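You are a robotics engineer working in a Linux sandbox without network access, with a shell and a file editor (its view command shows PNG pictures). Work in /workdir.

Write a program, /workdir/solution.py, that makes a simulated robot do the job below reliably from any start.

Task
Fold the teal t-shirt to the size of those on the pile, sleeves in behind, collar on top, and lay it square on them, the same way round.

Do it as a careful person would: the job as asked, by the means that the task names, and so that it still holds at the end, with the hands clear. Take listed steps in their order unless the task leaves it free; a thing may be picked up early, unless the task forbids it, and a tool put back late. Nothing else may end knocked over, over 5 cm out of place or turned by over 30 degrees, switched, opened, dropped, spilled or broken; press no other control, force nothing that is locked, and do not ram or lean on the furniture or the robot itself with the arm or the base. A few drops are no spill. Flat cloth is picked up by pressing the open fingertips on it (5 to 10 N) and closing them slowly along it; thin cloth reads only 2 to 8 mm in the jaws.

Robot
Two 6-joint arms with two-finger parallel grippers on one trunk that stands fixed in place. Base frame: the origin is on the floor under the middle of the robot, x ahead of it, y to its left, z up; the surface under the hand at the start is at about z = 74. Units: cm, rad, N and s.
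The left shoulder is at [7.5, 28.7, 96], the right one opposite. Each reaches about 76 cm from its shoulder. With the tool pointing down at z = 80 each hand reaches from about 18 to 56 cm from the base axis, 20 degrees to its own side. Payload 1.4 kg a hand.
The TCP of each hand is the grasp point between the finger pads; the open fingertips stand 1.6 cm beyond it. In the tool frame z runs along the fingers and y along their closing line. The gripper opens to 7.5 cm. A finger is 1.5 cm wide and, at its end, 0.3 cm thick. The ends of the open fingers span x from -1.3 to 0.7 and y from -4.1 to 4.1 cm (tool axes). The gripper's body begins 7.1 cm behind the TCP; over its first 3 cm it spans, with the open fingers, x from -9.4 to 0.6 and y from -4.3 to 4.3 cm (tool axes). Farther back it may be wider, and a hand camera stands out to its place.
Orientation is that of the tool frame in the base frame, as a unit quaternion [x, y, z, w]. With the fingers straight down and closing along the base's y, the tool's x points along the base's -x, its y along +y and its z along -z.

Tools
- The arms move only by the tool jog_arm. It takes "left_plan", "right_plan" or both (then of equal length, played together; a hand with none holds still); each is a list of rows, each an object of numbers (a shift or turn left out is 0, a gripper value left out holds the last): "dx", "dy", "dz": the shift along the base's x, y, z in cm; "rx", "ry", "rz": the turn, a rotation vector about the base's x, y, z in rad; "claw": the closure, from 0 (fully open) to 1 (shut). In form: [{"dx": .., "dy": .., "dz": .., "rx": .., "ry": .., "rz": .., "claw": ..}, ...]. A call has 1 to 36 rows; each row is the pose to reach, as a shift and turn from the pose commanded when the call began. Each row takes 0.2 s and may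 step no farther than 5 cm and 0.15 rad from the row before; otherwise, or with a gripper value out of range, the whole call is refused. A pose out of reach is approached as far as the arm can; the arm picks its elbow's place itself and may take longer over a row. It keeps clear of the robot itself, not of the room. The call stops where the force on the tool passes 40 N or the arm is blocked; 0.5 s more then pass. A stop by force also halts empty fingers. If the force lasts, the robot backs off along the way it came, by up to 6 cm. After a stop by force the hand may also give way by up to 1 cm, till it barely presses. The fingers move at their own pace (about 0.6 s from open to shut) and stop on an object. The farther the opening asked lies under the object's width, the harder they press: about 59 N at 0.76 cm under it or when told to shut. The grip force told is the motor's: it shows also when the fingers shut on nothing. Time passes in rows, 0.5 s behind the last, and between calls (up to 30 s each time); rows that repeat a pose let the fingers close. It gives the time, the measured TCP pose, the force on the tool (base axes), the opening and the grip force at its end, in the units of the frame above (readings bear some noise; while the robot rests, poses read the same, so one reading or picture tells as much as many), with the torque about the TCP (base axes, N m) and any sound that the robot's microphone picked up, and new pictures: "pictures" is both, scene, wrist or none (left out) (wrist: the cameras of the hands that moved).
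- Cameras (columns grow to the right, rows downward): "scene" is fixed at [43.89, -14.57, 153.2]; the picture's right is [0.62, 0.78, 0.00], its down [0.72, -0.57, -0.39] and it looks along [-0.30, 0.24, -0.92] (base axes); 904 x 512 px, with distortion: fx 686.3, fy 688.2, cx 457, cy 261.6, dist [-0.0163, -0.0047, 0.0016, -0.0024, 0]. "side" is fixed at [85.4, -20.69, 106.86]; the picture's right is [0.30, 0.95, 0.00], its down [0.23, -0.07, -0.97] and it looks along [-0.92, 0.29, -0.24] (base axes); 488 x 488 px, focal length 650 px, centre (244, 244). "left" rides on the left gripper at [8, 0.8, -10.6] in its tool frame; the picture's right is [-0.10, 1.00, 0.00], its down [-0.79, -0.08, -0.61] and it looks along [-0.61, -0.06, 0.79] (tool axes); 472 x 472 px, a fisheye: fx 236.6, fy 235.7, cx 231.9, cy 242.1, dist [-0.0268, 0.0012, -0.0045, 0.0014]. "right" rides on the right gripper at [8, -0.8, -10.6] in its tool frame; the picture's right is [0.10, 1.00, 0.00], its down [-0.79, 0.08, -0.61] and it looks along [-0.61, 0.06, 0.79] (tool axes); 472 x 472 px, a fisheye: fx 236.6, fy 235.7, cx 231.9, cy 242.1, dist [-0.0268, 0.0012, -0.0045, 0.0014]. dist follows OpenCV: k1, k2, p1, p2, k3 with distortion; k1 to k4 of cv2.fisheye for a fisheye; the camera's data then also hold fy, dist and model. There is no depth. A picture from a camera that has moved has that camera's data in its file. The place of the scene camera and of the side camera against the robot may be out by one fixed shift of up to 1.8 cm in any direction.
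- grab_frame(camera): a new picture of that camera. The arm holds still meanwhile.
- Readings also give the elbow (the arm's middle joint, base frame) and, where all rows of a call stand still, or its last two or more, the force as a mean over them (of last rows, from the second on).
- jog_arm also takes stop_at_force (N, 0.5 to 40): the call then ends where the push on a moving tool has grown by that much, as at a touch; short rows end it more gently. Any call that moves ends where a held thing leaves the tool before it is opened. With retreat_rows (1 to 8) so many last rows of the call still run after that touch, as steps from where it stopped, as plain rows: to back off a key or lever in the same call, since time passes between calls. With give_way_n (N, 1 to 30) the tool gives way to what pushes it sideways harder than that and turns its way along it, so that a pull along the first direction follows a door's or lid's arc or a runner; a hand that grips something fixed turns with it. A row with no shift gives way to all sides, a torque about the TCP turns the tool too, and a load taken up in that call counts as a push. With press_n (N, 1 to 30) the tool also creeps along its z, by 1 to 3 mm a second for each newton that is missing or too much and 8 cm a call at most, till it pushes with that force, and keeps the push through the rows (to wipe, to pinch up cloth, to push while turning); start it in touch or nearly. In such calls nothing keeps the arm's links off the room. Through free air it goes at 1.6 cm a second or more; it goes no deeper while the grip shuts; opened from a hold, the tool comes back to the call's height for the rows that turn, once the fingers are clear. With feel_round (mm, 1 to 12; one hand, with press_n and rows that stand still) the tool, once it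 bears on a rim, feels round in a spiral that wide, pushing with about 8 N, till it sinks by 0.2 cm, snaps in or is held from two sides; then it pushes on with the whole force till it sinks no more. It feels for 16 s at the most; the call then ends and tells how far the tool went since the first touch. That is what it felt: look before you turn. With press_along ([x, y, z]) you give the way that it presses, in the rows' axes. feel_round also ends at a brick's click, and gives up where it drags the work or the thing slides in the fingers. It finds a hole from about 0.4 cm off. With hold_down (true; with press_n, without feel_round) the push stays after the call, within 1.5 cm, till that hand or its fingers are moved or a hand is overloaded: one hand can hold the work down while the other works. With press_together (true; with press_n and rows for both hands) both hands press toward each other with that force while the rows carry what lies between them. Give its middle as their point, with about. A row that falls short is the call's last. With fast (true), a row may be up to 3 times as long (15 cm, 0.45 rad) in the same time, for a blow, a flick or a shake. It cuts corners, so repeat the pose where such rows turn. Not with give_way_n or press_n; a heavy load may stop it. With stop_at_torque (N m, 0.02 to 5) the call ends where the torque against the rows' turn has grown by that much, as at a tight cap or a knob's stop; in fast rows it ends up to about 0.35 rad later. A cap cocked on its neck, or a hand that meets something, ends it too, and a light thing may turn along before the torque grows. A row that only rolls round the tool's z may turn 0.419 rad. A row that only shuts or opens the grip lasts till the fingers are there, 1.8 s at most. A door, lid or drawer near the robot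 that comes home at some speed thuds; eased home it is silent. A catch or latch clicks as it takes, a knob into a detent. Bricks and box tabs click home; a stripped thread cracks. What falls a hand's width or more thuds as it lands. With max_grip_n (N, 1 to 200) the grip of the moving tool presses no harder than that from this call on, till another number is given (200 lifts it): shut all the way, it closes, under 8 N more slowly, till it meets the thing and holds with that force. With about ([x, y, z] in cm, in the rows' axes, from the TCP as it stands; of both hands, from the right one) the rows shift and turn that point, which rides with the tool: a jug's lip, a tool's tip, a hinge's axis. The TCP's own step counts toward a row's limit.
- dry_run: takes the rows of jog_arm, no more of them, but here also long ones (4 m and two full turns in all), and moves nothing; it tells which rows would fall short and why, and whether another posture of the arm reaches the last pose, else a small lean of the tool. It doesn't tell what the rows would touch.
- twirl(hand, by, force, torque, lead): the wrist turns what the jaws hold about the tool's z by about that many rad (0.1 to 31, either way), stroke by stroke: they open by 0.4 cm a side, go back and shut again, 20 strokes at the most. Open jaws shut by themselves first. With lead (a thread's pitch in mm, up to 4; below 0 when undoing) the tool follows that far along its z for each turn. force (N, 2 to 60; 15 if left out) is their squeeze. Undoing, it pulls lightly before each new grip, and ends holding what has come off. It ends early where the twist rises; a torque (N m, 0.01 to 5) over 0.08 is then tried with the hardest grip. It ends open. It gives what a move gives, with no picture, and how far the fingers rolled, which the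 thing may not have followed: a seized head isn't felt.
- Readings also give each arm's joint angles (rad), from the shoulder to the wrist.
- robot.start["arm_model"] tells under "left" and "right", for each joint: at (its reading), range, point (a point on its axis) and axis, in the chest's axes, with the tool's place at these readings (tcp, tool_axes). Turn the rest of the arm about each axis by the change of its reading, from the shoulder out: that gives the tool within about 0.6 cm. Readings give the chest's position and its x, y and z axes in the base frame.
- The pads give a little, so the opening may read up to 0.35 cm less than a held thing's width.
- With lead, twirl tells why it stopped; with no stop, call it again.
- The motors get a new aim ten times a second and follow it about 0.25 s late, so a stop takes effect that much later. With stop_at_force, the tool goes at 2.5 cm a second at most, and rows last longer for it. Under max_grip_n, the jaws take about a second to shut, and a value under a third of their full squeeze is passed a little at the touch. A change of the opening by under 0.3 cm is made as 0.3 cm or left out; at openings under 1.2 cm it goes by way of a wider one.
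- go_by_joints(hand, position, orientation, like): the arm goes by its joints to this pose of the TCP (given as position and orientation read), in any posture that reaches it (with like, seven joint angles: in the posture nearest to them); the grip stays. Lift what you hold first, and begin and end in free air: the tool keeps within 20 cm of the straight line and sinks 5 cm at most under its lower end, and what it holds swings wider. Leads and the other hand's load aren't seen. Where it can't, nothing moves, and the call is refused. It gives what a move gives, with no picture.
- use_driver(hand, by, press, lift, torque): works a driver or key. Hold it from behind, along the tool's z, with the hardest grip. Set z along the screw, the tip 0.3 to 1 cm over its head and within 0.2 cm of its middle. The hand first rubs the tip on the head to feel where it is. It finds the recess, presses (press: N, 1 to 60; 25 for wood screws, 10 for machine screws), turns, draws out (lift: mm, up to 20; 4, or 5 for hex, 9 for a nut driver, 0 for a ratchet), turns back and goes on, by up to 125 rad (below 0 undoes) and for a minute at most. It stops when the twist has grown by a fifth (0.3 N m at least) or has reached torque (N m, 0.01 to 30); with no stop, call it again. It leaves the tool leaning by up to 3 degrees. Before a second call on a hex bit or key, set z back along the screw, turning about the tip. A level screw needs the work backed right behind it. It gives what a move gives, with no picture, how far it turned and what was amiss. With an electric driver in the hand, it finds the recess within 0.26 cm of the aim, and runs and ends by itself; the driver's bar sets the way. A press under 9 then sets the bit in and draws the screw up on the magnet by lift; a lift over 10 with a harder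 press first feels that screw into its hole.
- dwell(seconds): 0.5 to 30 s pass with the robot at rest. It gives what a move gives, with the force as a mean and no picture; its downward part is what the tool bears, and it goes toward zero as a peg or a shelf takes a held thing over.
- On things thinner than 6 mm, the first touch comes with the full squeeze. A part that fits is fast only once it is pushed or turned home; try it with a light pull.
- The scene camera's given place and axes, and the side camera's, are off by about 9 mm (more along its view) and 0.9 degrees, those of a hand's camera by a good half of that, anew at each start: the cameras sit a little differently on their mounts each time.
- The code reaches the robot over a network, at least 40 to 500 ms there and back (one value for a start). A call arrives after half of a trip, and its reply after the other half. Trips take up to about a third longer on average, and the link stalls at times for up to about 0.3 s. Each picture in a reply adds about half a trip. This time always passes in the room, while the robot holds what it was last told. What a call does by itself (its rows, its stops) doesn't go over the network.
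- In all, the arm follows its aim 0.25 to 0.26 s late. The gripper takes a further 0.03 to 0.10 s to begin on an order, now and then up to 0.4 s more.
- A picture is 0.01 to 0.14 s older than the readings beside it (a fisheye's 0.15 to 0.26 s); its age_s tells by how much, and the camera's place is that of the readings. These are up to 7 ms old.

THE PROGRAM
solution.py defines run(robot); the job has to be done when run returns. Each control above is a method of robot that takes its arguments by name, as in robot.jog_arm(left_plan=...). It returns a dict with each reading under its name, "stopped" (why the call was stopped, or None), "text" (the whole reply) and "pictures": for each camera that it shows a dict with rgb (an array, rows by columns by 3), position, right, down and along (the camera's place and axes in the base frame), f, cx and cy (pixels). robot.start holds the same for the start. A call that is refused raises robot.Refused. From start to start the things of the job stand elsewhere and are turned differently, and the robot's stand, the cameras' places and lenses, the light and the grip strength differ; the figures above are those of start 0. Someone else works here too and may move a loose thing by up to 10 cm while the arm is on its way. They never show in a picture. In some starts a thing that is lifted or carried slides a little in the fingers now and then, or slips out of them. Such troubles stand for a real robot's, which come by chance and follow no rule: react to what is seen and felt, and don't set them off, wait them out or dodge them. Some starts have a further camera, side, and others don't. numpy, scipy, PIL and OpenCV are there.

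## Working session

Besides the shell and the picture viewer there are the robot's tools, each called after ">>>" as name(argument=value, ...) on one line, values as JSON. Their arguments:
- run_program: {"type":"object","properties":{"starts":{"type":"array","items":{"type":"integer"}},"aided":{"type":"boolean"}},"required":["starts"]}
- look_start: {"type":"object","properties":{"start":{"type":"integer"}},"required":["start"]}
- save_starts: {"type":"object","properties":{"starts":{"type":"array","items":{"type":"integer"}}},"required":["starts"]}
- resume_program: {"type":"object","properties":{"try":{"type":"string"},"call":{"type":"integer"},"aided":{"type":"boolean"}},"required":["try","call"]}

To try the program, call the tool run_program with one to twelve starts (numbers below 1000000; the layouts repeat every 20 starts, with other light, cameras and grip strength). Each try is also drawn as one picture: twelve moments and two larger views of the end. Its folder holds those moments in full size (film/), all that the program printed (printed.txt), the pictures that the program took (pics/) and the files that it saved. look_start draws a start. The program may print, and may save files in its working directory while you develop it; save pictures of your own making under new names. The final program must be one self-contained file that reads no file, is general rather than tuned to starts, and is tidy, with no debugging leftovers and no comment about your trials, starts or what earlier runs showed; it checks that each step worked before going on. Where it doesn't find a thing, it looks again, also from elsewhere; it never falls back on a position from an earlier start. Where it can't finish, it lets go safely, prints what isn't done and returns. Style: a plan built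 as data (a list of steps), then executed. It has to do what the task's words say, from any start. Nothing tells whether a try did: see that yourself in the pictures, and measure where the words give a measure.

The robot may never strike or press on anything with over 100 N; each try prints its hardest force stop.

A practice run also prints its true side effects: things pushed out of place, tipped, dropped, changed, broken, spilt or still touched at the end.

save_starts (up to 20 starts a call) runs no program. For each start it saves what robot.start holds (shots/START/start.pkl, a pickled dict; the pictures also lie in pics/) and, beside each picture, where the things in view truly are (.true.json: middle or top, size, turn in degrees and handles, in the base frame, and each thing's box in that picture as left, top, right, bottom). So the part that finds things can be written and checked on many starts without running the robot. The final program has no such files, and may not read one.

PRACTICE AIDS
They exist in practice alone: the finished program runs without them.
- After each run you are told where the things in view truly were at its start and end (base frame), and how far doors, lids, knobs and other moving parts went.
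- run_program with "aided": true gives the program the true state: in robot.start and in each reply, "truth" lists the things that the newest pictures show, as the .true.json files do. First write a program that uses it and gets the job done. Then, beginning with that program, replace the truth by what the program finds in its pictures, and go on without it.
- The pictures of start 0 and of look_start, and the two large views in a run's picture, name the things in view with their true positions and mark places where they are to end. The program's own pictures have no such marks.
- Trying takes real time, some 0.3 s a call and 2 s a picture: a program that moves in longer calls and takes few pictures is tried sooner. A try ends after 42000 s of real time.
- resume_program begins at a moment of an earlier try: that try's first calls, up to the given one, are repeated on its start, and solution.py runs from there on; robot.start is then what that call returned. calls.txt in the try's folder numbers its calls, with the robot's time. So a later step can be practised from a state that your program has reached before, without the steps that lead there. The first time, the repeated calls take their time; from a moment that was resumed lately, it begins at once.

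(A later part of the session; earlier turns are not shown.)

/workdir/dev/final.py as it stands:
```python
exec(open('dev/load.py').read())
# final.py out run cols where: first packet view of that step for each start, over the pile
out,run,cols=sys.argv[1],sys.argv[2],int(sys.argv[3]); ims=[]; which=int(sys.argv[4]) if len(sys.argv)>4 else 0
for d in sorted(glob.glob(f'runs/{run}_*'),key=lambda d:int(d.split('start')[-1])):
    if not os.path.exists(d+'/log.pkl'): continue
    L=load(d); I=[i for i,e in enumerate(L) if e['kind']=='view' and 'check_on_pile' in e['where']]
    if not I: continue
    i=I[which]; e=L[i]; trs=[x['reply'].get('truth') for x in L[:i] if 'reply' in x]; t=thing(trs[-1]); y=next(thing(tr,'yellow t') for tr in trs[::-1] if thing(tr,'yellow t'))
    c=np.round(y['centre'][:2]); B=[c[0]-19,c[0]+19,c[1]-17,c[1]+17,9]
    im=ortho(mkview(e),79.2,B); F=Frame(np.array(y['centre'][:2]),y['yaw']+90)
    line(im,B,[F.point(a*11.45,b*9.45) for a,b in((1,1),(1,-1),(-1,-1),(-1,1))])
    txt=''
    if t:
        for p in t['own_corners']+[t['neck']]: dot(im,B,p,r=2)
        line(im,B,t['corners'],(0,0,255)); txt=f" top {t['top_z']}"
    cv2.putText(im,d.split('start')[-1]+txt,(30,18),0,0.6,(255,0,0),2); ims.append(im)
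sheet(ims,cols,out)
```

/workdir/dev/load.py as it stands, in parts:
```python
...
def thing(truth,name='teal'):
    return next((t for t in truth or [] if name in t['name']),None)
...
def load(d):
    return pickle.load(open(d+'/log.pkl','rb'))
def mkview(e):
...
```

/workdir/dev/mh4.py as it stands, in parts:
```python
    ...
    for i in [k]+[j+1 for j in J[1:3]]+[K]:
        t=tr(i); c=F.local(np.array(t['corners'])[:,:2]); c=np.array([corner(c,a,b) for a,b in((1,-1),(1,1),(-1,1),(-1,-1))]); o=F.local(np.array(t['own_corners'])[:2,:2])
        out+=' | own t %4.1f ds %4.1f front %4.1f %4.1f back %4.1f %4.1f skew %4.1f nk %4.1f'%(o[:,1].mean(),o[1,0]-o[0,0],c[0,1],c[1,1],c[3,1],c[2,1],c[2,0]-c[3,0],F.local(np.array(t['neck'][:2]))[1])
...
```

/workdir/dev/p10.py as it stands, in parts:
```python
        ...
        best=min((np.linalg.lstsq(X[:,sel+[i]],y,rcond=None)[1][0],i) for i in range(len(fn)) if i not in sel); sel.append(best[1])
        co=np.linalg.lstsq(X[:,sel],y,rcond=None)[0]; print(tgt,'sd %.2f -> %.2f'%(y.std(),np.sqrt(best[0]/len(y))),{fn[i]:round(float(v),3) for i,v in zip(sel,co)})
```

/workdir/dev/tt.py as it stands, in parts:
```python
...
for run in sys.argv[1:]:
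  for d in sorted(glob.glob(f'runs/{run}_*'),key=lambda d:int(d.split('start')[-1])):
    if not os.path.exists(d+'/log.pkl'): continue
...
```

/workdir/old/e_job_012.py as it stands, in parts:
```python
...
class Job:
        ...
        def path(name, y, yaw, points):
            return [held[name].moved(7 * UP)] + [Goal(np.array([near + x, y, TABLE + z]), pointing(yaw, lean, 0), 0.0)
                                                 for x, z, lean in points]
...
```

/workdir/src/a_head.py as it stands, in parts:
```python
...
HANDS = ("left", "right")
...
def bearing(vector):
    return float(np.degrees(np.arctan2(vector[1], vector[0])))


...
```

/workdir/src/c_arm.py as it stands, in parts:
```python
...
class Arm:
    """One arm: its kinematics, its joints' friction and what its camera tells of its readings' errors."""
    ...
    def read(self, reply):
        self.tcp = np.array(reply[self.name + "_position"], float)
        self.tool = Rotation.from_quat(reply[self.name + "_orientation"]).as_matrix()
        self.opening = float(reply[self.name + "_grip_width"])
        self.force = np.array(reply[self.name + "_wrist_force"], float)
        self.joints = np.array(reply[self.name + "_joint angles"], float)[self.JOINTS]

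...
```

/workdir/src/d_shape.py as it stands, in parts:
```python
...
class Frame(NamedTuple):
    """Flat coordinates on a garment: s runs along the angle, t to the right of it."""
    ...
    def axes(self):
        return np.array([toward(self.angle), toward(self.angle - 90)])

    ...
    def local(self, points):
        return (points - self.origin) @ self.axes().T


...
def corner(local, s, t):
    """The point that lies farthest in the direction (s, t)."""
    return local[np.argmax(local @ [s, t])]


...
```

```bash
cd /workdir; python dev/ln.py 034; python dev/sq.py 034; python dev/final.py view/g.jpg 034 4; python dev/p14.py 034 | tail -8; python dev/p7.py 034 | tail -18; grep -h "# drift\|# placed" runs/034_*/log.txt | cut -c1-170
```

```text
5607 v4 len 24.1 | table L 22.0 R 23.8 neck 23.9, 1.8 hem 15.6 w 17.3/19.8 h 3.5 | pile L 17.0 R 20.3 neck 16.8, 1.3 hem 12.5 w 17.6/18.7 h 5.1
5627 v5 len 23.8 | table L 22.0 R 22.7 neck 23.3, 1.1 hem 16.2 w 17.6/18.7 h 3.1 | pile L 19.5 R 18.4 neck 19.2, 1.9 hem 12.8 w 16.8/18.2 h 5.8
5643 v6 len 23.5 | table L 22.3 R 21.2 neck 23.0,-0.2 hem 15.8 w 19.5/21.0 h 3.3 | pile L 19.4 R 20.4 neck 21.4, 0.1 hem 14.4 w 21.1/20.8 h 4.2
5660 v7 len 23.8 | table L 22.4 R 22.6 neck 23.1, 0.9 hem 16.5 w 18.2/19.9 h 3.3 | pile L 20.4 R 21.2 neck 21.9, 0.7 hem 15.3 w 20.1/19.6 h 4.0
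5682 v8 len 23.2 | table L 21.1 R 22.0 neck 22.5, 0.7 hem 16.6 w 19.6/18.9 h 4.0 | pile L 20.4 R 20.3 neck 21.7,-0.1 hem 15.7 w 20.5/19.3 h 4.2
5704 v9 len 23.9 | table L 22.2 R 23.2 neck 23.7, 0.9 hem 15.9 w 18.5/18.9 h 3.6 | pile L 20.2 R 20.9 neck 21.9, 0.6 hem 15.2 w 20.0/18.5 h 4.0
5729 v10 len 22.8 | table L 22.1 R 20.9 neck 22.0, 1.0 hem 16.3 w 17.7/19.7 h 3.8 | pile L 19.9 R 19.5 neck 21.0, 0.3 hem 15.0 w 20.9/19.5 h 4.4
5750 v11 len 23.2 | table L 22.0 R 22.7 neck 23.2, 1.4 hem 16.9 w 18.7/18.8 h 3.5 | pile L 20.6 R 20.8 neck 21.7, 0.7 hem 15.4 w 20.3/18.6 h 4.2
5771 v0 len 24.1 | table L 21.8 R 23.4 neck 23.6, 0.4 hem 15.0 w 17.3/18.8 h 3.8 | pile L 18.4 R 21.9 neck 20.8, 1.4 hem 13.4 w 18.3/18.4 h 4.3
5793 v1 len 23.9 | table L 23.0 R 23.2 neck 24.0, 2.1 hem 15.1 w 17.5/17.8 h 3.7 | pile L 21.6 R 21.4 neck 20.3, 3.7 hem 14.3 w 16.3/17.7 h 4.3
5814 v2 len 24.2 | table L 22.6 R 22.6 neck 23.3, 1.6 hem 15.2 w 15.5/18.6 h 4.2 | pile L 21.2 R 22.3 neck 21.1, 1.1 hem 14.8 w 17.5/17.6 h 4.0
5838 v3 len 24.3 | table L 21.9 R 22.2 neck 23.2,-0.1 hem 15.0 w 18.3/18.6 h 4.2 | pile L 20.2 R 20.7 neck 21.4,-0.5 hem 13.6 w 18.2/18.2 h 4.4
5607 v0 | -3.0,-1.8 -1.2,-3.1  2.0, 1.4  3.1, 1.0 nk -3.7,-0.9 h5.1 []
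5627 v1 | -1.3, 0.3 -0.9,-1.7  3.9, 1.8  2.2, 2.5 nk -0.6, 1.2 h5.8 []
5643 v0 | -2.0,-2.3 -0.5,-0.1  2.1, 2.3  1.7, 0.3 nk  0.2,-1.3 h4.2 | -0.4,-3.0 -1.7,-2.5  3.9, 0.9  0.1,-0.5 nk  1.0,-3.4 h5.5 [[2.8, -0.0], [3.0, -0.0]]
5660 v1 | -2.0,-1.7 -0.3,-0.6  1.5, 1.7  0.7, 1.0 nk  0.0,-0.5 h4.0 []
5682 v0 | -2.1,-1.8 -0.8,-0.2  1.9, 1.7  0.6, 1.3 nk -0.1,-1.2 h4.2 []
5704 v1 | -2.3,-1.1 -1.3, 0.1  0.7, 1.4  0.5, 1.7 nk -0.4,-0.1 h4.0 []
5729 v0 | -1.1,-2.1 -0.7,-0.0  2.7, 1.0  2.0, 0.4 nk  0.3,-0.9 h4.4 []
5750 v1 | -2.1,-1.3 -0.5, 0.0  1.6, 1.4  0.4, 1.7 nk -0.3,-0.1 h4.2 | -0.7,-1.5  0.0,-0.4  3.4, 1.6  0.7, 1.5 nk  0.7,-0.6 h4.8 [[2.3, -0.0]]
5771 v0 | -2.6,-0.2  0.2,-1.0  1.3, 1.4  2.0, 1.7 nk -0.3, 0.7 h4.3 []
5793 v1 | -1.1, 1.6  0.7,-1.1  2.3, 0.6  0.1, 1.9 nk -1.2, 4.0 h4.3 []
5814 v0 | -2.0,-0.7  0.9,-2.3  1.8, 0.9 -0.0, 2.3 nk -0.9,-0.4 h4.0 []
5838 v1 | -2.3,-0.9 -0.1,-1.7  2.2, 0.6  0.6, 1.4 nk -0.3,-2.0 h4.4 []
('carry_over', 0) 12
  g,F,sep [ 0.8  0.6 11.6] [0.3 0.3 1.1] miss L [-0.   0.4  0.2] R [ 0.3 -0.4  0.2] resid L [-0. -0.  0.] [0.2 0.1 0.2] R [ 0.3 -0.   0.3] [0.2 0.1 0.3]
('carry_over', 1) 12
  g,F,sep [ 1.2  1.2 11.9] [0.5 0.5 1. ] miss L [-0.1  0.5  0.3] R [ 0.  -0.8  0.2] resid L [ 0.1 -0.1 -0.1] [0.2 0.2 0.3] R [ 0.2 -0.1  0.2] [0.3 0.2 0.1]
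('carry_over', 2) 12
  g,F,sep [ 1.1  1.  12. ] [0.5 0.4 1. ] miss L [-0.2  0.4  0.2] R [-0.5 -0.7 -0.2] resid L [-0.  -0.2 -0.2] [0.2 0.1 0.4] R [-0.4 -0.2 -0.1] [0.1 0.1 0.5]
('carry_over', 3) 12
  g,F,sep [ 1.1  0.9 12. ] [0.4 0.4 1. ] miss L [-0.4  0.5  0.3] R [-0.5 -0.7 -0.4] resid L [-0.2 -0.1 -0.1] [0.2 0.2 0.3] R [-0.4 -0.1 -0.3] [0.2 0.2 0.4]
run start | L in down w drop | R in down w drop | hem dt L R, ds | spots t in strip frame | hem edges
34 5793 [ 3.  -0.1  4.8 -1.6] [ 2.1  1.3 10.9 -2.7] [-0.3 -0.7  0.2] [ 1.8 13.5] [-0.9 16.3]
34 5704 [ 2.1  1.8  6.7 -1.6] [-1.8  1.   8.  -0.3] [ 0.3 -2.5 -0.3] [ 2.  16.1] [-0.4 16.7]
34 5814 [ 1.2  1.6  6.9 -2. ] [ 2.4  1.2 10.2 -1. ] [ 0.1 -0.5  0.2] [ 1.4 15. ] [ 0.1 17.9]
34 5660 [ 2.6  2.1  7.2 -0.5] [2.2 2.  8.7 0.8] [-1.  -1.8  0. ] [ 1.4 15.8] [-0.1 19.8]
34 5838 [ 1.9  1.6  8.2 -1.1] [1.6 1.  9.4 0.7] [ 0.5 -0.5 -0.5] [ 2.1 15.9] [-0.3 18. ]
34 5750 [ 2.2  2.1  8.5 -0.5] [2.5 1.9 8.3 1.1] [ 0.1 -0.3  0.2] [ 2.4 16.7] [ 0.2 19.6]
34 5682 [ 2.3  2.5  8.6 -0.5] [1.6 1.7 9.9 1.5] [ 0.8 -0.7  0.1] [ 2.2 16. ] [-0.9 18.3]
34 5643 [ 2.5  1.8  9.1 -0.4] [0.7 1.2 7.  0.3] [ 0.1 -1.3 -0. ] [ 2.3 17.1] [-0.1 19.2]
34 5627 [ 2.6  2.   9.6 -0.8] [ 0.   1.2  9.6 -0.2] [ 1.3 -0.5  0.3] [ 2.9 16. ] [-0.9 16.6]
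34 5771 [ 2.9  1.7  9.9 -1. ] [ 0.7  0.7  8.1 -1.1] [-0.2 -1.5 -1. ] [ 2.8 16.3] [ 0.  18.4]
34 5729 [ 1.9  2.2 10.1 -0.3] [1.7 2.  8.9 1.7] [-0.  -1.6  0.1] [ 2.3 16.3] [ 0.4 19.5]
34 5607 [ 2.5  2.1 11.  -4.4] [ 1.2  1.4  8.4 -1.7] [-0.3 -1.7 -0.4] [ 1.7 15.7] [-0.4 18.7]
34.0 [ 2.3  1.8  8.4 -1.2  1.2  1.4  9.  -0.1  0.1 -1.1 -0.1  2.1 15.9 -0.3 18.3] 
     [0.5 0.6 1.7 1.1 1.2 0.4 1.  1.3 0.6 0.7 0.4 0.5 0.9 0.4 1.2]
drops []
  # drift {'drift': -0.69, 'count': 16, 'end': -1.41, 'hem': [[34.84, 8.0], 90.71]}
  # placed {'beneath': [[0.45, -0.01], -9.0], 'overhang': [[-0.73, 1.0], [-1.29, 1.27]], 'ways': [[0.83, -1.88], [0.45, 1.95]]}
  # drift {'drift': 0.49, 'count': 16, 'end': -1.47, 'hem': [[35.39, 8.0], 90.2]}
  # placed {'beneath': [[-0.15, -1.07], -7.0], 'overhang': [[-0.94, -0.1], [-0.48, 1.68]], 'ways': [[1.0, -0.0], [0.0, 0.34]]}
  # drift {'drift': -0.06, 'count': 16, 'end': -0.73, 'hem': [[36.27, 7.99], 89.14]}
  # placed {'beneath': [[0.3, -0.46], -6.0], 'overhang': [[-0.42, 1.65], [-1.04, 2.36]], 'ways': [[2.84, -0.0], [1.48, 0.0]]}
  # placed {'beneath': [[0.66, -0.11], -10.0], 'overhang': [[0.33, 1.61], [-0.97, 2.9]], 'ways': [[3.02, -0.0], [0.4, 0.29]]}
  # placed {'beneath': [[0.86, 0.55], -12.0], 'overhang': [[0.41, 1.35], [-1.33, 2.48]], 'ways': [[3.37, -0.0], [1.81, 0.86]]}
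  # drift {'drift': -0.98, 'count': 16, 'end': -0.16, 'hem': [[35.82, 8.01], 89.34]}
  # placed {'beneath': [[0.55, -0.34], -6.0], 'overhang': [[0.16, 0.86], [-0.93, 1.68]], 'ways': [[1.77, -0.0], [0.56, 0.0]]}
  # drift {'drift': -0.25, 'count': 16, 'end': -0.66, 'hem': [[37.2, 8.01], 87.91]}
  # placed {'beneath': [[0.26, -0.34], -8.0], 'overhang': [[-0.13, 1.18], [-0.84, 2.1]], 'ways': [[1.95, -0.0], [1.0, 0.0]]}
  # drift {'drift': -0.37, 'count': 16, 'end': -0.83, 'hem': [[35.76, 8.01], 88.25]}
  # placed {'beneath': [[0.44, -0.21], -3.0], 'overhang': [[-0.32, 0.55], [-1.06, 0.92]], 'ways': [[1.56, -0.0], [1.06, 0.0]]}
  # drift {'drift': -0.05, 'count': 16, 'end': -0.59, 'hem': [[36.45, 8.0], 88.18]}
  # placed {'beneath': [[-0.05, -0.13], -7.0], 'overhang': [[-0.74, 1.31], [-0.95, 1.34]], 'ways': [[2.09, -0.0], [1.12, 0.0]]}
  # drift {'drift': 0.02, 'count': 16, 'end': -0.06, 'hem': [[36.32, 7.99], 89.14]}
  # placed {'beneath': [[0.58, -0.6], -8.0], 'overhang': [[0.13, 0.82], [-0.99, 1.95]], 'ways': [[2.34, -0.0], [0.58, 0.01]]}
  # placed {'beneath': [[-0.01, -0.42], -8.0], 'overhang': [[-0.39, 0.8], [-0.98, 2.0]], 'ways': [[1.0, -0.0], [0.19, 0.41]]}
  # drift {'drift': 0.44, 'count': 16, 'end': -1.7, 'hem': [[35.88, 7.99], 89.07]}
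  # placed {'beneath': [[0.63, -1.13], -5.0], 'overhang': [[-0.16, -0.44], [-1.01, 1.75]], 'ways': [[1.94, -0.41], [1.18, 0.0]]}
  # drift {'drift': -0.57, 'count': 17, 'end': -0.22, 'hem': [[34.91, 8.09], 87.21]}
  # placed {'beneath': [[0.54, -0.65], -2.0], 'overhang': [[0.26, -0.91], [-0.72, 0.65]], 'ways': [[0.8, -1.37], [0.0, 1.68]]}
  # drift {'drift': -1.0, 'count': 16, 'end': -0.25, 'hem': [[33.88, 8.0], 90.0]}
  # placed {'beneath': [[0.84, -0.18], -9.0], 'overhang': [[0.4, 0.6], [-0.68, 1.39]], 'ways': [[1.92, -0.0], [0.0, 1.42]]}
  # drift {'drift': -0.26, 'count': 16, 'end': -0.92, 'hem': [[35.61, 8.01], 88.59]}
  # placed {'beneath': [[0.55, -0.2], -9.0], 'overhang': [[0.06, 0.72], [-0.78, 1.42]], 'ways': [[0.14, -2.02], [0.0, 1.16]]}
```

View /workdir/view/g.jpg

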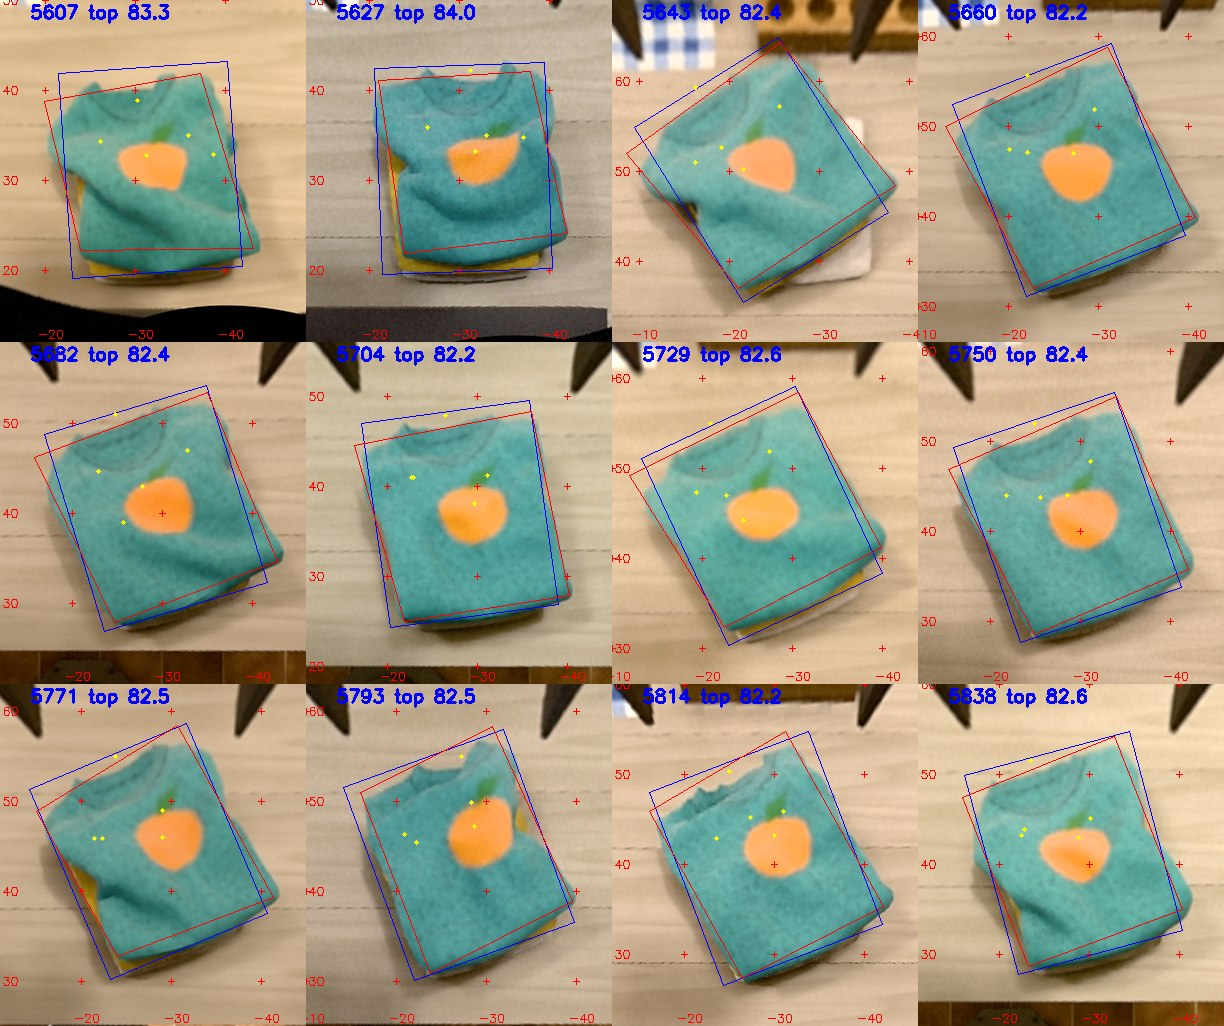

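View /workdir/runs/034_start5627/film.png

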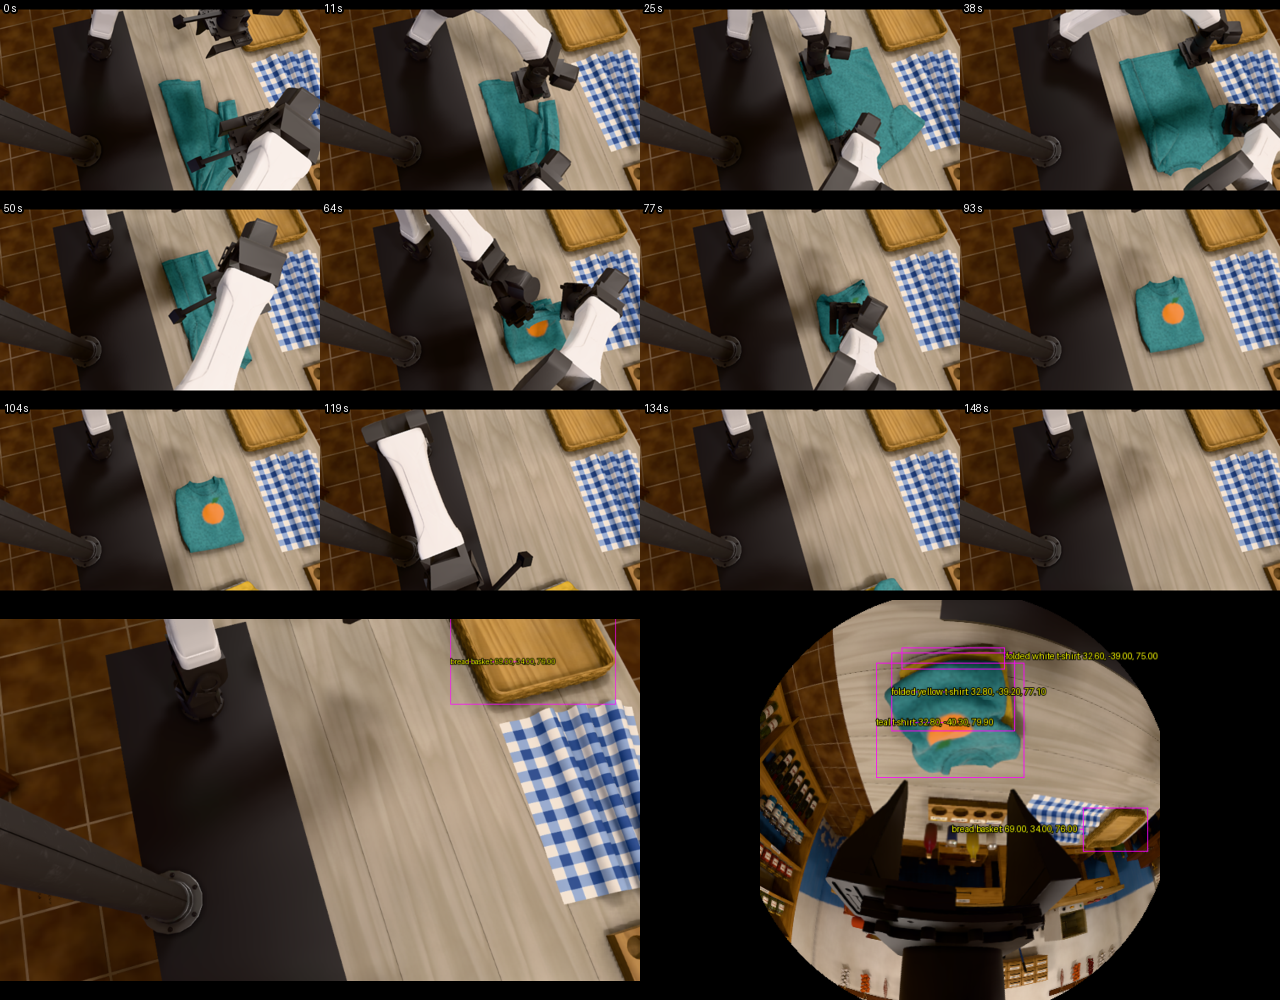

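```bash
cd /workdir && ls runs/034_start5627/film runs/034_start5627/pics | head -50; grep -n "slide_pile\|push\|handy\|# pile" runs/034_start5607/log.txt | cut -c1-230 | tail -24
```

```text
runs/034_start5627/film:
00_0s.png
01_11s.png
02_25s.png
03_38s.png
04_50s.png
05_64s.png
06_77s.png
07_93s.png
08_104s.png
09_119s.png
10_134s.png
11_148s.png

runs/034_start5627/pics:
000_left.json
000_left.png
000_right.json
000_right.png
000_scene.json
000_scene.png
000_side.json
000_side.png
002_right.json
002_right.png
005_right.json
005_right.png
006_left.json
006_left.png
008_left.json
008_left.png
009_right.json
009_right.png
021_right.json
021_right.png
023_left.json
023_left.png
024_right.json
024_right.png
034_right.json
034_right.png
037_left.json
037_left.png
038_right.json
038_right.png
045_left.json
045_left.png
051_right.json
051_right.png
058_right.json
116:53 grab_frame bring_pile_near/slide_pile/look_at_pile/survey/view t=None real=1832 stop=None
117:  # pile {'pile': [[30.6, -31.72], 4.65], 'size': [23.15, 19.06]}
118:  # handy {'now': [[30.6, -31.72], 4.65], 'bad': 5.4, 'end': [[30.5, -29.72], 0.65], 'then': 5.02}
160:73 jog_arm put_pile_back/slide_pile/look_at_pile/look_at_shirt/survey/move/jog t=129.8 real=2845 stop=None | l n=2 p=[34.48, 38.71, 92.52] F=[2.6, 1.1, 1.3] w=7.46 g=0.1 | r n=2 p=[29.56, -34.77, 100.18] F=[-2.0, 0.5, -2.4] w=
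162:74 grab_frame put_pile_back/slide_pile/look_at_pile/look_at_shirt/survey/view t=None real=2846 stop=None
163:  # pile {'pile': [[30.97, -31.5], 5.65], 'size': [23.15, 19.06]}
164:  # handy {'now': [[30.97, -31.5], 5.65], 'bad': 10.69, 'end': [[32.33, -40.4], 21.65], 'then': 0.23}
165:75 dry_run put_pile_back/slide_pile/push_pile/first_possible/can_do t=None real=2848 stop=None
167:76 dry_run put_pile_back/slide_pile/push_pile/first_possible/can_do t=None real=2848 stop=None
170:  # push {'start': [[30.97, -31.5], 5.65], 'end': [[32.33, -40.4], 21.65], 's': -1.97, 'openings': [7.5, 7.5, 7.5, 7.5, 7.5, 7.5, 7.5, 7.5, 7.5]}
171:77 jog_arm put_pile_back/slide_pile/push_pile/move/jog t=134.8 real=2874 stop=stopped in row 18 (right hand): the force on the tool passed its limit at 40 N (the readings are from after the stop); the commanded pose is now the
172:  # trouble {'text': 'h_pile(end)\n    ~~~~~~~~~~~~~~^^^^^\n  File "solution.py", line 886, in push_pile\n    self.hands.move({"right": path[:2]}, step=4)\n    ~~~~~~~~~~~~~~~^^^^^^^^^^^^^^^^^^^^^^^^^^^^^\n  File "solution.py"
179:80 jog_arm put_pile_back/slide_pile/look_at_pile/look_at_shirt/survey/move/jog t=141.8 real=2920 stop=None | l n=18 p=[34.37, 38.91, 92.51] F=[-0.3, 0.0, 0.6] w=7.46 g=0.1 | r n=18 p=[27.59, -31.33, 101.47] F=[-0.1, 1.1, -1.3]
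181:81 grab_frame put_pile_back/slide_pile/look_at_pile/look_at_shirt/survey/view t=None real=2921 stop=None
182:  # pile {'pile': [[30.88, -31.43], 6.65], 'size': [23.15, 19.06]}
183:  # handy {'now': [[30.88, -31.43], 6.65], 'bad': 10.68, 'end': [[32.08, -40.35], 18.65], 'then': 0.5}
184:82 dry_run put_pile_back/slide_pile/push_pile/first_possible/can_do t=None real=2922 stop=None
187:  # push {'start': [[30.88, -31.43], 6.65], 'end': [[32.08, -40.35], 18.65], 's': -1.27, 'openings': [7.5, 7.5, 7.5, 7.5, 7.5, 7.5, 7.5, 7.5, 7.5]}
188:83 jog_arm put_pile_back/slide_pile/push_pile/move/jog t=146.6 real=2930 stop=None | r n=18 p=[27.3, -20.16, 77.44] F=[0.9, -0.2, 2.2] w=7.46 g=0.0
190:84 jog_arm put_pile_back/slide_pile/push_pile/move/jog t=151.6 real=2982 stop=None | r n=22 p=[27.02, -28.76, 86.55] F=[-0.1, -1.7, -1.9] w=7.46 g=0.0
192:85 jog_arm put_pile_back/slide_pile/look_at_pile/look_at_shirt/survey/move/jog t=155.9 real=2991 stop=None | l n=18 p=[34.39, 38.91, 92.52] F=[0.1, -0.4, -0.7] w=7.46 g=0.1 | r n=18 p=[28.1, -39.66, 101.05] F=[-2.8, 1.1, -1.5]
194:86 grab_frame put_pile_back/slide_pile/look_at_pile/look_at_shirt/survey/view t=None real=2992 stop=None
195:  # pile {'pile': [[32.06, -39.46], 15.65], 'size': [23.15, 19.06]}
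196:  # handy {'now': [[32.06, -39.46], 15.65], 'bad': 1.66, 'end': [[32.67, -41.36], 19.65], 'then': 1.08}
```

```bash
cd /workdir && sed -n 171,178p runs/034_start5607/log.txt | cut -c1-20,200-520; sed -n 188,190p runs/034_start5607/log.txt | cut -c1-260; cat dev/cm.py | head -70
```

```text
77 jog_arm put_pile_e commanded pose is now the measured one | r n=18 p=[28.89, -23.49, 79.88] F=[-1.6, 3.4, 3.8] w=7.46 g=0.1
  # trouble {'text':^^^^^\n  File "solution.py", line 1261, in _move2\n    _move(self, paths, *a, **k)\n    ~~~~~^^^^^^^^^^^^^^^^^^^^^^\n  File "solution.py", line 423, in move\n    done, gap = self.jog(rows[:36])\n                ~~~~~~~~^^^^^^^^^^^\n  File "solution.py", line 461, in jog\n    raise Trouble(f"a move was stopped: {reply[\'
78 jog_arm clear_han
  # miss {'left': [1
  # back {'off': [0.
  # trouble {'text':ire(not self.home or np.linalg.norm(self.pile.origin - self.home.origin) < 4.5\n    ~~~~~~~^^^^^^^^^^^^^^^^^^^^^^^^^^^^^^^^^^^^^^^^^^^^^^^^^^^^^^^^^^^^^^^^^^^^^^^^^^^\n            and abs(self.pile.angle - self.home.angle) < 25, "the pile is not back in its place")\n            ^^^^^^^^^^^^^^^^^^^^^^^^^^^^^^^^^^^^^^^^^^
79 jog_arm clear_han
  # miss {'left': [1
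83 jog_arm put_pile_back/slide_pile/push_pile/move/jog t=146.6 real=2930 stop=None | r n=18 p=[27.3, -20.16, 77.44] F=[0.9, -0.2, 2.2] w=7.46 g=0.0
  # miss {'right': [-1.02, -0.72, -0.06]}
84 jog_arm put_pile_back/slide_pile/push_pile/move/jog t=151.6 real=2982 stop=None | r n=22 p=[27.02, -28.76, 86.55] F=[-0.1, -1.7, -1.9] w=7.46 g=0.0
# clearance model (dev only): spheres on the links
import numpy as np, cv2, pickle, os
def frames(arm,q):
    turn,shift,P,A=np.eye(3),np.zeros(3),[],[]
    for point,axis,angle in zip(arm.points,arm.axes,q-arm.zero):
        P.append(turn@point+shift); A.append(turn@axis); turn=turn@cv2.Rodrigues(axis*angle)[0]; shift=P[-1]-turn@point
    def fr(o,u,n):
        u=u-n*(u@n); u=u/np.linalg.norm(u); return np.c_[u,n,np.cross(u,n),o]
    return np.array([fr(P[1],P[2]-P[1],A[1]),fr(P[2],P[3]-P[2],A[2]),fr(P[3],A[4],A[3]),fr(P[5],A[5],A[4]),np.c_[turn@arm.home[1],turn@arm.home[0]+shift]])
def centres(F,S,link): return np.einsum('...kij,kj->...ki',F[...,link,:,:],np.c_[S[:,:3],np.ones(len(S))])
def box_d(C,B):
    q=np.abs(C[...,None,:]-B[:,:3])-B[:,3:6]; return np.linalg.norm(np.maximum(q,0),axis=-1)+np.minimum(q.max(-1),0)-B[:,6]
if os.path.exists('/workdir/dev/cm_fit.pkl'): S,LINK,B=pickle.load(open('/workdir/dev/cm_fit.pkl','rb'))
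def clearance(arms,qs,detail=False):
    C={h:centres(frames(arms[h],q),S,LINK) for h,q in qs.items()}
    body={h:(box_d(c,B)-S[:,3:4])[LINK>0].min() for h,c in C.items()}
    if len(C)<2: return 99,body
    D=np.linalg.norm(C['left'][:,None]-C['right'][None],axis=-1)-S[:,3][:,None]-S[:,3][None]
    if detail: return D.min(),body,np.unravel_index(D.argmin(),D.shape)
    return D.min(),body
```

```bash
cd /workdir && cat > /tmp/a.py <<'E'
exec(open('dev/load.py').read())
def note(*a,**k): pass
L=load('runs/034_start5607'); start=pickle.load(open('shots/4/start.pkl','rb')); A=Arm('right',start)
for n in (77,83):
    i=next(i for i,e in enumerate(L) if e.get('n')==n); e=L[i]; prev=next(x['reply'] for x in L[:i][::-1] if x['kind']=='jog_arm')
    print(e['reply']['text'][:900]); print('from',prev['right_position'],prev['right_joint angles'],'to',e['reply']['right_joint angles'])
    print(np.array([[r[k] for k in('dx','dy','dz','rx','ry','rz')] for r in e['args']['right_plan']])[-7:]*[1,1,1,57,57,57])
print(A.limits)
E
python /tmp/a.py
```

```text
time_s: 134.8
left_position: [34.43, 38.71, 92.47]
left_orientation: [0.313, 0.949, -0.036, 0.017]
left_wrist_force: [0.2, -0.6, -0.4]
left_ft_torque: [-0.02, -0.02, 0.0]
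left_grip_width: 7.46
left_grasp_force: 0.1
left_joint angles: [-0.229, 0.23, 0.0, 1.782, 1.14, 1.492, -0.867]
left_elbow: [13.81, 31.8, 121.71]
right_position: [28.89, -23.49, 79.88]
right_orientation: [0.762, -0.637, 0.08, 0.082]
right_wrist_force: [-1.6, 3.4, 3.8]
right_ft_torque: [-0.01, 0.02, -0.05]
right_grip_width: 7.46
right_grasp_force: 0.1
right_joint angles: [0.586, 0.312, 0.0, 2.334, 0.607, 1.772, -1.15]
right_elbow: [14.41, -24.4, 121.1]
right joints allow a turn about the tool's z of: [3.491, -0.873]
chest position: [-0.01, -0.0, 96.0]
chest axes: [[1.0, 0.0, 0.0001], [0.0, 1.0, -0.0001], [-0.0001, 0.0001, 1.0]]
stops so far: 1, the hardest at 40 N
stopped in row 18 (right hand): the force on the tool pass
from [29.56, -34.77, 100.18] [-0.14, -0.202, 0.0, 1.911, 1.164, 1.616, -0.164] to [0.586, 0.312, 0.0, 2.334, 0.607, 1.772, -1.15]
[[  0.4   8.1 -12.2 -16.   14.   71.7]
 [  0.4   8.9 -13.3 -17.2  15.5  78. ]
 [  0.4   9.7 -14.3 -18.3  17.   84.3]
 [  0.4  10.6 -15.4 -19.3  18.5  90.6]
 [  0.4  11.4 -16.4 -20.4  20.1  96.9]
 [  0.3  11.3 -20.5 -20.4  20.1  96.9]
 [  0.2  11.2 -24.5 -20.4  20.1  96.9]]
time_s: 146.6
left_position: [34.38, 38.91, 92.51]
left_orientation: [0.314, 0.949, -0.031, 0.014]
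left_wrist_force: [0.6, -0.3, 0.5]
left_ft_torque: [0.03, -0.02, 0.01]
left_grip_width: 7.46
left_grasp_force: 0.2
left_joint angles: [-0.229, 0.23, 0.0, 1.78, 1.14, 1.504, -0.867]
left_elbow: [13.81, 31.8, 121.71]
right_position: [27.3, -20.16, 77.44]
right_orientation: [0.753, -0.654, -0.012, 0.079]
right_wrist_force: [0.9, -0.2, 2.2]
right_ft_torque: [0.0, 0.08, -0.06]
right_grip_width: 7.46
right_grasp_force: 0.0
right_joint angles: [0.611, 0.417, 0.0, 2.269, 0.616, 1.585, -1.1]
right_elbow: [16.4, -22.7, 120.09]
right joints allow a turn about the tool's z of: [3.316, -0.873]
chest position: [-0.01, -0.01, 96.0]
chest axes: [[1.0, 0.0, 0.0], [0.0, 1.0, 0.0], [0.0, 0.0, 1.0]]
stops so far: 1, the hardest at 40 N
from [27.59, -31.33, 101.47] [-0.089, -0.208, 0.0, 1.857, 1.306, 1.504, -0.11] to [0.611, 0.417, 0.0, 2.269, 0.616, 1.585, -1.1]
[[  0.9   8.1 -13.4 -10.5  10.4  73. ]
 [  0.9   8.9 -14.5 -11.2  11.2  79.4]
 [  0.9   9.7 -15.5 -11.8  12.   85.8]
 [  1.   10.5 -16.6 -12.4  12.9  92.2]
 [  1.   11.3 -17.6 -13.   13.8  98.6]
 [  0.9  11.3 -21.6 -13.   13.8  98.6]
 [  0.8  11.2 -25.6 -13.   13.8  98.6]]
[[-2.6  3. ]
 [-1.5  2. ]
 [ 0.4  3. ]
 [-1.5  1.5]
 [ 0.   3.1]
 [-2.   2. ]]
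```

```bash
cd /workdir && sed -n 119,163p runs/034_start5607/log.txt | cut -c1-250 | grep -v "dry_run\|grab_frame"; cat > /tmp/a.py <<'E'
exec(open('dev/load.py').read())
L=load('runs/034_start5607')
for e in L:
    if e['kind']=='jog_arm' and 63<=e['n']<=73: print(e['n'],[l for l in e['reply']['text'].splitlines() if ':' not in l[:22] and 'joints allow' not in l])
E
python /tmp/a.py
```

```text
  # carry {'openings': {'left': 7.5, 'right': 5.8}, 'box': [[33.86, 2.97], 88.0], 'length': 24.07, 'width': 20.31, 'spots': {'left': [3.09, -6.12], 'right': [2.89, 7.88]}, 'pile': [[30.6, -31.72], 4.65]}
  # dry {'text': 'left hand would fall short: row 15, 16 (row 15: the arm would meet the other arm; short by 0.7 cm and 0.017 rad; another posture of the arm reaches the last pose)\nright hand would fall short: row 16 (row 16: the arm would meet the 
  # dry {'text': 'left hand would fall short: row 15, 16 (row 15: the arm would meet the other arm; short by 0.7 cm and 0.017 rad; another posture of the arm reaches the last pose)\nright hand would fall short: row 16 (row 16: the arm would meet the 
  # dry {'text': 'left hand would fall short: row 15, 16 (row 15: the arm would meet the other arm; short by 1.5 cm and 0.035 rad; another posture of the arm reaches the last pose)\nright hand would fall short: row 16 (row 16: the arm would meet the 
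  # dry {'text': 'every row is in reach'}
  # chosen {'choice': [0, 0, -38, 48, [-145, 20], [-25, 28]]}
58 jog_arm carry_over/handle/aim_at/move/jog t=104.1 real=1849 stop=None | l n=13 p=[27.14, 5.4, 82.67] F=[-1.9, 1.9, 0.4] w=7.5 g=0.0 | r n=13 p=[41.89, 3.92, 81.65] F=[-3.7, -3.7, 0.3] w=5.76 g=0.1
  # miss {'left': [-0.07, 0.1, -0.19], 'right': [-0.19, -0.05, 0.1]}
  # slip {'name': 'left', 'slip': [0.25, -0.36, -0.38], 'doubt': 0.05, 'goal': [27.85, 6.27, 74.6]}
  # slip {'name': 'right', 'slip': [0.15, 0.79, -0.06], 'doubt': 0.0, 'goal': [41.83, 5.58, 74.6]}
61 jog_arm carry_over/handle/pinch/move/jog t=107.1 real=1913 stop=None | l n=9 p=[26.81, 5.84, 76.35] F=[-0.1, 0.1, 6.7] w=7.5 g=0.0 | r n=9 p=[41.72, 3.27, 75.89] F=[-1.1, -1.9, 10.2] w=5.78 g=0.5
  # miss {'left': [-0.23, 0.17, -0.38], 'right': [-0.27, 0.12, 0.4]}
62 jog_arm carry_over/handle/pinch/move/jog t=107.8 real=1945 stop=None | l n=1 p=[26.8, 5.78, 76.27] F=[-1.3, 1.2, 11.9] w=7.48 g=0.1
  # miss {'left': [-0.19, 0.15, -0.08]}
63 jog_arm carry_over/handle/pinch/move/jog t=110.0 real=2063 stop=None | l n=2 p=[27.91, 5.48, 76.37] F=[1.4, 0.8, 7.7] w=1.1 g=53.8 | r n=2 p=[40.92, 4.18, 76.08] F=[-6.7, -1.5, 10.7] w=0.84 g=45.9
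  # miss {'left': [0.96, -0.18, 0.0], 'right': [-1.08, 1.2, 0.69]}
  # held {'widths': {'left': 1.1, 'right': 0.84}}
64 jog_arm carry_over/handle/move/jog t=112.6 real=2222 stop=None | l n=10 p=[27.68, -2.45, 94.86] F=[5.4, -1.2, -2.1] w=1.1 g=52.7 | r n=10 p=[40.55, -5.91, 93.62] F=[-5.5, 1.1, -0.8] w=0.84 g=45.2
  # miss {'left': [0.46, -0.08, 0.12], 'right': [-0.11, 0.75, 0.66]}
65 jog_arm carry_over/handle/move/jog t=116.3 real=2453 stop=None | l n=15 p=[17.06, -26.74, 99.4] F=[0.6, -0.9, -2.4] w=1.06 g=51.0 | r n=15 p=[19.3, -37.04, 98.37] F=[1.8, 6.5, 1.4] w=0.76 g=41.6
  # miss {'left': [-0.12, -0.42, 0.08], 'right': [-0.57, 1.13, 0.4]}
66 jog_arm carry_over/handle/move/jog t=117.3 real=2518 stop=None | l n=6 p=[17.42, -26.85, 97.25] F=[0.5, -6.8, -1.0] w=1.06 g=50.8 | r n=6 p=[19.31, -37.19, 95.17] F=[0.0, 6.7, 2.9] w=0.76 g=41.6
  # short {'text': ['left hand out of reach, approached as far as the arm can: row 2 (row 2: the arm would meet the other arm; short by 2.0 cm and 0.035 rad)', 'right hand out of reach, approached as far as the arm can: row 2 (row 2: the arm would me
67 jog_arm carry_over/handle/move/jog t=118.9 real=2615 stop=None | l n=5 p=[26.4, -26.81, 89.01] F=[-0.4, -3.2, -2.3] w=1.06 g=51.4 | r n=5 p=[28.04, -38.17, 87.39] F=[-1.2, 9.7, 3.1] w=0.76 g=41.5
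  # miss {'left': [0.28, -0.5, -1.33], 'right': [-0.43, -0.01, -1.52]}
68 jog_arm carry_over/handle/move/jog t=120.5 real=2715 stop=None | l n=5 p=[31.71, -27.13, 82.53] F=[-1.9, -3.4, -0.2] w=1.06 g=50.8 | r n=5 p=[33.39, -38.51, 80.37] F=[-6.7, 10.0, 5.3] w=0.76 g=41.3
  # miss {'left': [0.14, -0.81, -0.86], 'right': [-0.27, -0.35, -1.56]}
69 jog_arm carry_over/handle/let_go/move/jog t=122.1 real=2794 stop=None | l n=4 p=[32.01, -24.82, 81.46] F=[-0.5, -2.4, -0.7] w=3.48 g=0.2 | r n=4 p=[34.99, -40.02, 80.99] F=[0.9, 1.0, -1.1] w=3.46 g=0.2
  # miss {'left': [0.5, 1.98, -1.81], 'right': [1.33, -2.2, -0.7]}
70 jog_arm carry_over/handle/let_go/move/jog t=123.9 real=2831 stop=None | l n=6 p=[33.65, -19.67, 90.22] F=[-0.4, -0.3, -1.7] w=3.46 g=0.0 | r n=6 p=[37.71, -46.13, 90.61] F=[0.7, 1.3, -2.1] w=3.46 g=0.1
  # miss {'left': [0.97, 2.33, -2.02], 'right': [2.65, -3.81, 0.09]}
71 jog_arm check_on_pile/look_on_pile/look_at_shirt/survey/move/jog t=128.6 real=2841 stop=None | l n=20 p=[34.25, 38.93, 92.46] F=[-3.1, -1.4, -1.4] w=7.46 g=0.1 | r n=20 p=[29.42, -34.92, 100.53] F=[0.3, -1.8, -1.1] w=7.46 g=0.0
  # miss {'left': [0.93, 2.5, -2.17], 'right': [1.57, -3.66, -0.38]}
  # placed {'beneath': [[0.45, -0.01], -9.0], 'overhang': [[-0.73, 1.0], [-1.29, 1.27]], 'ways': [[0.83, -1.88], [0.45, 1.95]]}
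73 jog_arm put_pile_back/slide_pile/look_at_pile/look_at_shirt/survey/move/jog t=129.8 real=2845 stop=None | l n=2 p=[34.48, 38.71, 92.52] F=[2.6, 1.1, 1.3] w=7.46 g=0.1 | r n=2 p=[29.56, -34.77, 100.18] F=[-2.0, 0.5, -2.4] w=7.46 g=0.0
  # miss {'left': [1.17, 2.28, -2.1], 'right': [1.68, -3.53, -0.82]}
  # pile {'pile': [[30.97, -31.5], 5.65], 'size': [23.15, 19.06]}
63 []
64 []
65 []
66 ['left hand out of reach, approached as far as the arm can: row 2 (row 2: the arm would meet the other arm; short by 2.0 cm and 0.035 rad)', 'right hand out of reach, approached as far as the arm can: row 2 (row 2: the arm would meet the other arm; short by 0.8 cm and 0.017 rad)']
67 []
68 []
69 []
70 []
71 []
73 []
```

```bash
cd /workdir && cat > /tmp/a.py <<'E'
exec(open('dev/load.py').read())
L=load('runs/034_start5607')
e=next(e for e in L if e.get('n')==66)
for h in HANDS: print(h,np.array([[r[k] for k in('dx','dy','dz','rx','ry','rz')] for r in e['args'][h+'_plan']])[:3]*[1,1,1,57,57,57])
E
python /tmp/a.py; cat > dev/p15.py <<'E'
exec(open('dev/load.py').read())
def dims(t,ang):
    F=Frame(np.array(t['centre'][:2]),ang); c=F.local(np.array(t['corners'])[:,:2]); c=np.array([corner(c,a,b) for a,b in((1,-1),(1,1),(-1,1),(-1,-1))])
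    F=Frame(c[2:].mean(0)@F.axes()+F.origin,ang-bearing((c[:2].mean(0)-c[2:].mean(0))))
    c=F.local(np.array(t['corners'])[:,:2]); c=np.array([corner(c,a,b) for a,b in((1,-1),(1,1),(-1,1),(-1,-1))])
    n=F.local(np.array(t['neck'][:2])); h=F.local(np.array(t['own_corners'])[:2,:2])
    return np.array([c[0,0]-c[3,0],c[1,0]-c[2,0],n[0],h[:,0].mean(),F.local(np.array(t['centre'][:2]))[0]])
R=[]
for run in sys.argv[1:]:
  for d in sorted(glob.glob(f'runs/{run}_*'),key=lambda d:int(d.split('start')[-1])):
    if not os.path.exists(d+'/log.pkl'): continue
    L=load(d); tr=lambda i: next(thing(x['reply'].get('truth')) for x in L[:i][::-1] if 'reply' in x and thing(x['reply'].get('truth')))
    K=[i for i,e in enumerate(L) if e.get('tag')=='carry']; P=[i for i,e in enumerate(L) if e['kind']=='view' and 'check_on_pile' in e['where']]; H=[e for e in L if e.get('tag')=='held' and 'carry' in e['where']]
    if not K or not P or not H: continue
    c=L[K[0]]; a,b=tr(K[0]),tr(P[0]); A,B=dims(a,90),dims(b,c['pile'][1])
    if B[3]<11.5 or b['top_z']<80: continue
    ch=next(e for e in L[K[0]:] if e.get('tag')=='chosen')['choice']; op=c.get('openings',dict(left=5,right=5))
    R.append([int(run),int(d[-4:]),c['length'],A[3],A[2]-A[3],a['top_z']-74,op['left'],op['right'],*(10*w for w in H[-1]['widths'].values()),c['pile'][0][0],c['pile'][1],(c['spots']['left'][0]+c['spots']['right'][0])/2+c['length']/2-A[3],c['spots']['right'][1]-c['spots']['left'][1],B[3]-A[3],(B[2]-B[3])-(A[2]-A[3]),B[:2].mean(),B[2],b['top_z']-78.2,B[4]-A[4]])
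R=np.array(R); names='run n len hem flap h0 opL opR wL wR px ang pinch sep dHem dFlap side neck h dC'.split(); pickle.dump((R,names),open('/tmp/p15.pkl','wb'))
print(names[2:])
for run in sorted(set(R[:,0])): print(int(run),(R[:,0]==run).sum(),R[R[:,0]==run][:,2:].mean(0))
np.set_printoptions(precision=2)
fn=names[2:14]; X=R[:,2:14]-R[:,2:14].mean(0)
for tgt in names[14:]:
    y=R[:,names.index(tgt)]; y=y-y.mean(); sel=[]
    for _ in range(3):
        best=min((np.linalg.lstsq(X[:,sel+[i]],y,rcond=None)[1][0],i) for i in range(len(fn)) if i not in sel); sel.append(best[1])
        co=np.linalg.lstsq(X[:,sel],y,rcond=None)[0]
    print(tgt,'sd %.2f -> %.2f'%(y.std(),np.sqrt(best[0]/len(y))),{fn[i]:round(float(v),3) for i,v in zip(sel,co)},{n:round(float(np.corrcoef(X[:,i],y)[0,1]),1) for i,n in enumerate(fn)})
E
python dev/p15.py 029 030 031 032 033 034
```

```text
left [[ 0.9 -0.2 -2.6 -1.  -0.1  0.6]
 [ 0.7 -0.3 -4.7 -1.   1.7 -0.6]
 [ 2.8 -0.1 -5.8 -1.   1.7 -0.4]]
right [[ 1.5 -0.7 -2.8 -0.1 -0.2 -0. ]
 [ 2.  -0.4 -4.6 -0.1 -0.2 -1.7]
 [ 4.7 -0.9 -4.9 -1.1 -1.8 -1.8]]Traceback (most recent call last):
  File "/workdir/dev/p15.py", line 19, in <module>
    R=np.array(R); names='run n len hem flap h0 opL opR wL wR px ang pinch sep dHem dFlap side neck h dC'.split(); pickle.dump((R,names),open('/tmp/p15.pkl','wb'))
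ValueError: setting an array element with a sequence. The requested array has an inhomogeneous shape after 1 dimensions. The detected shape was (62,) + inhomogeneous part.
```

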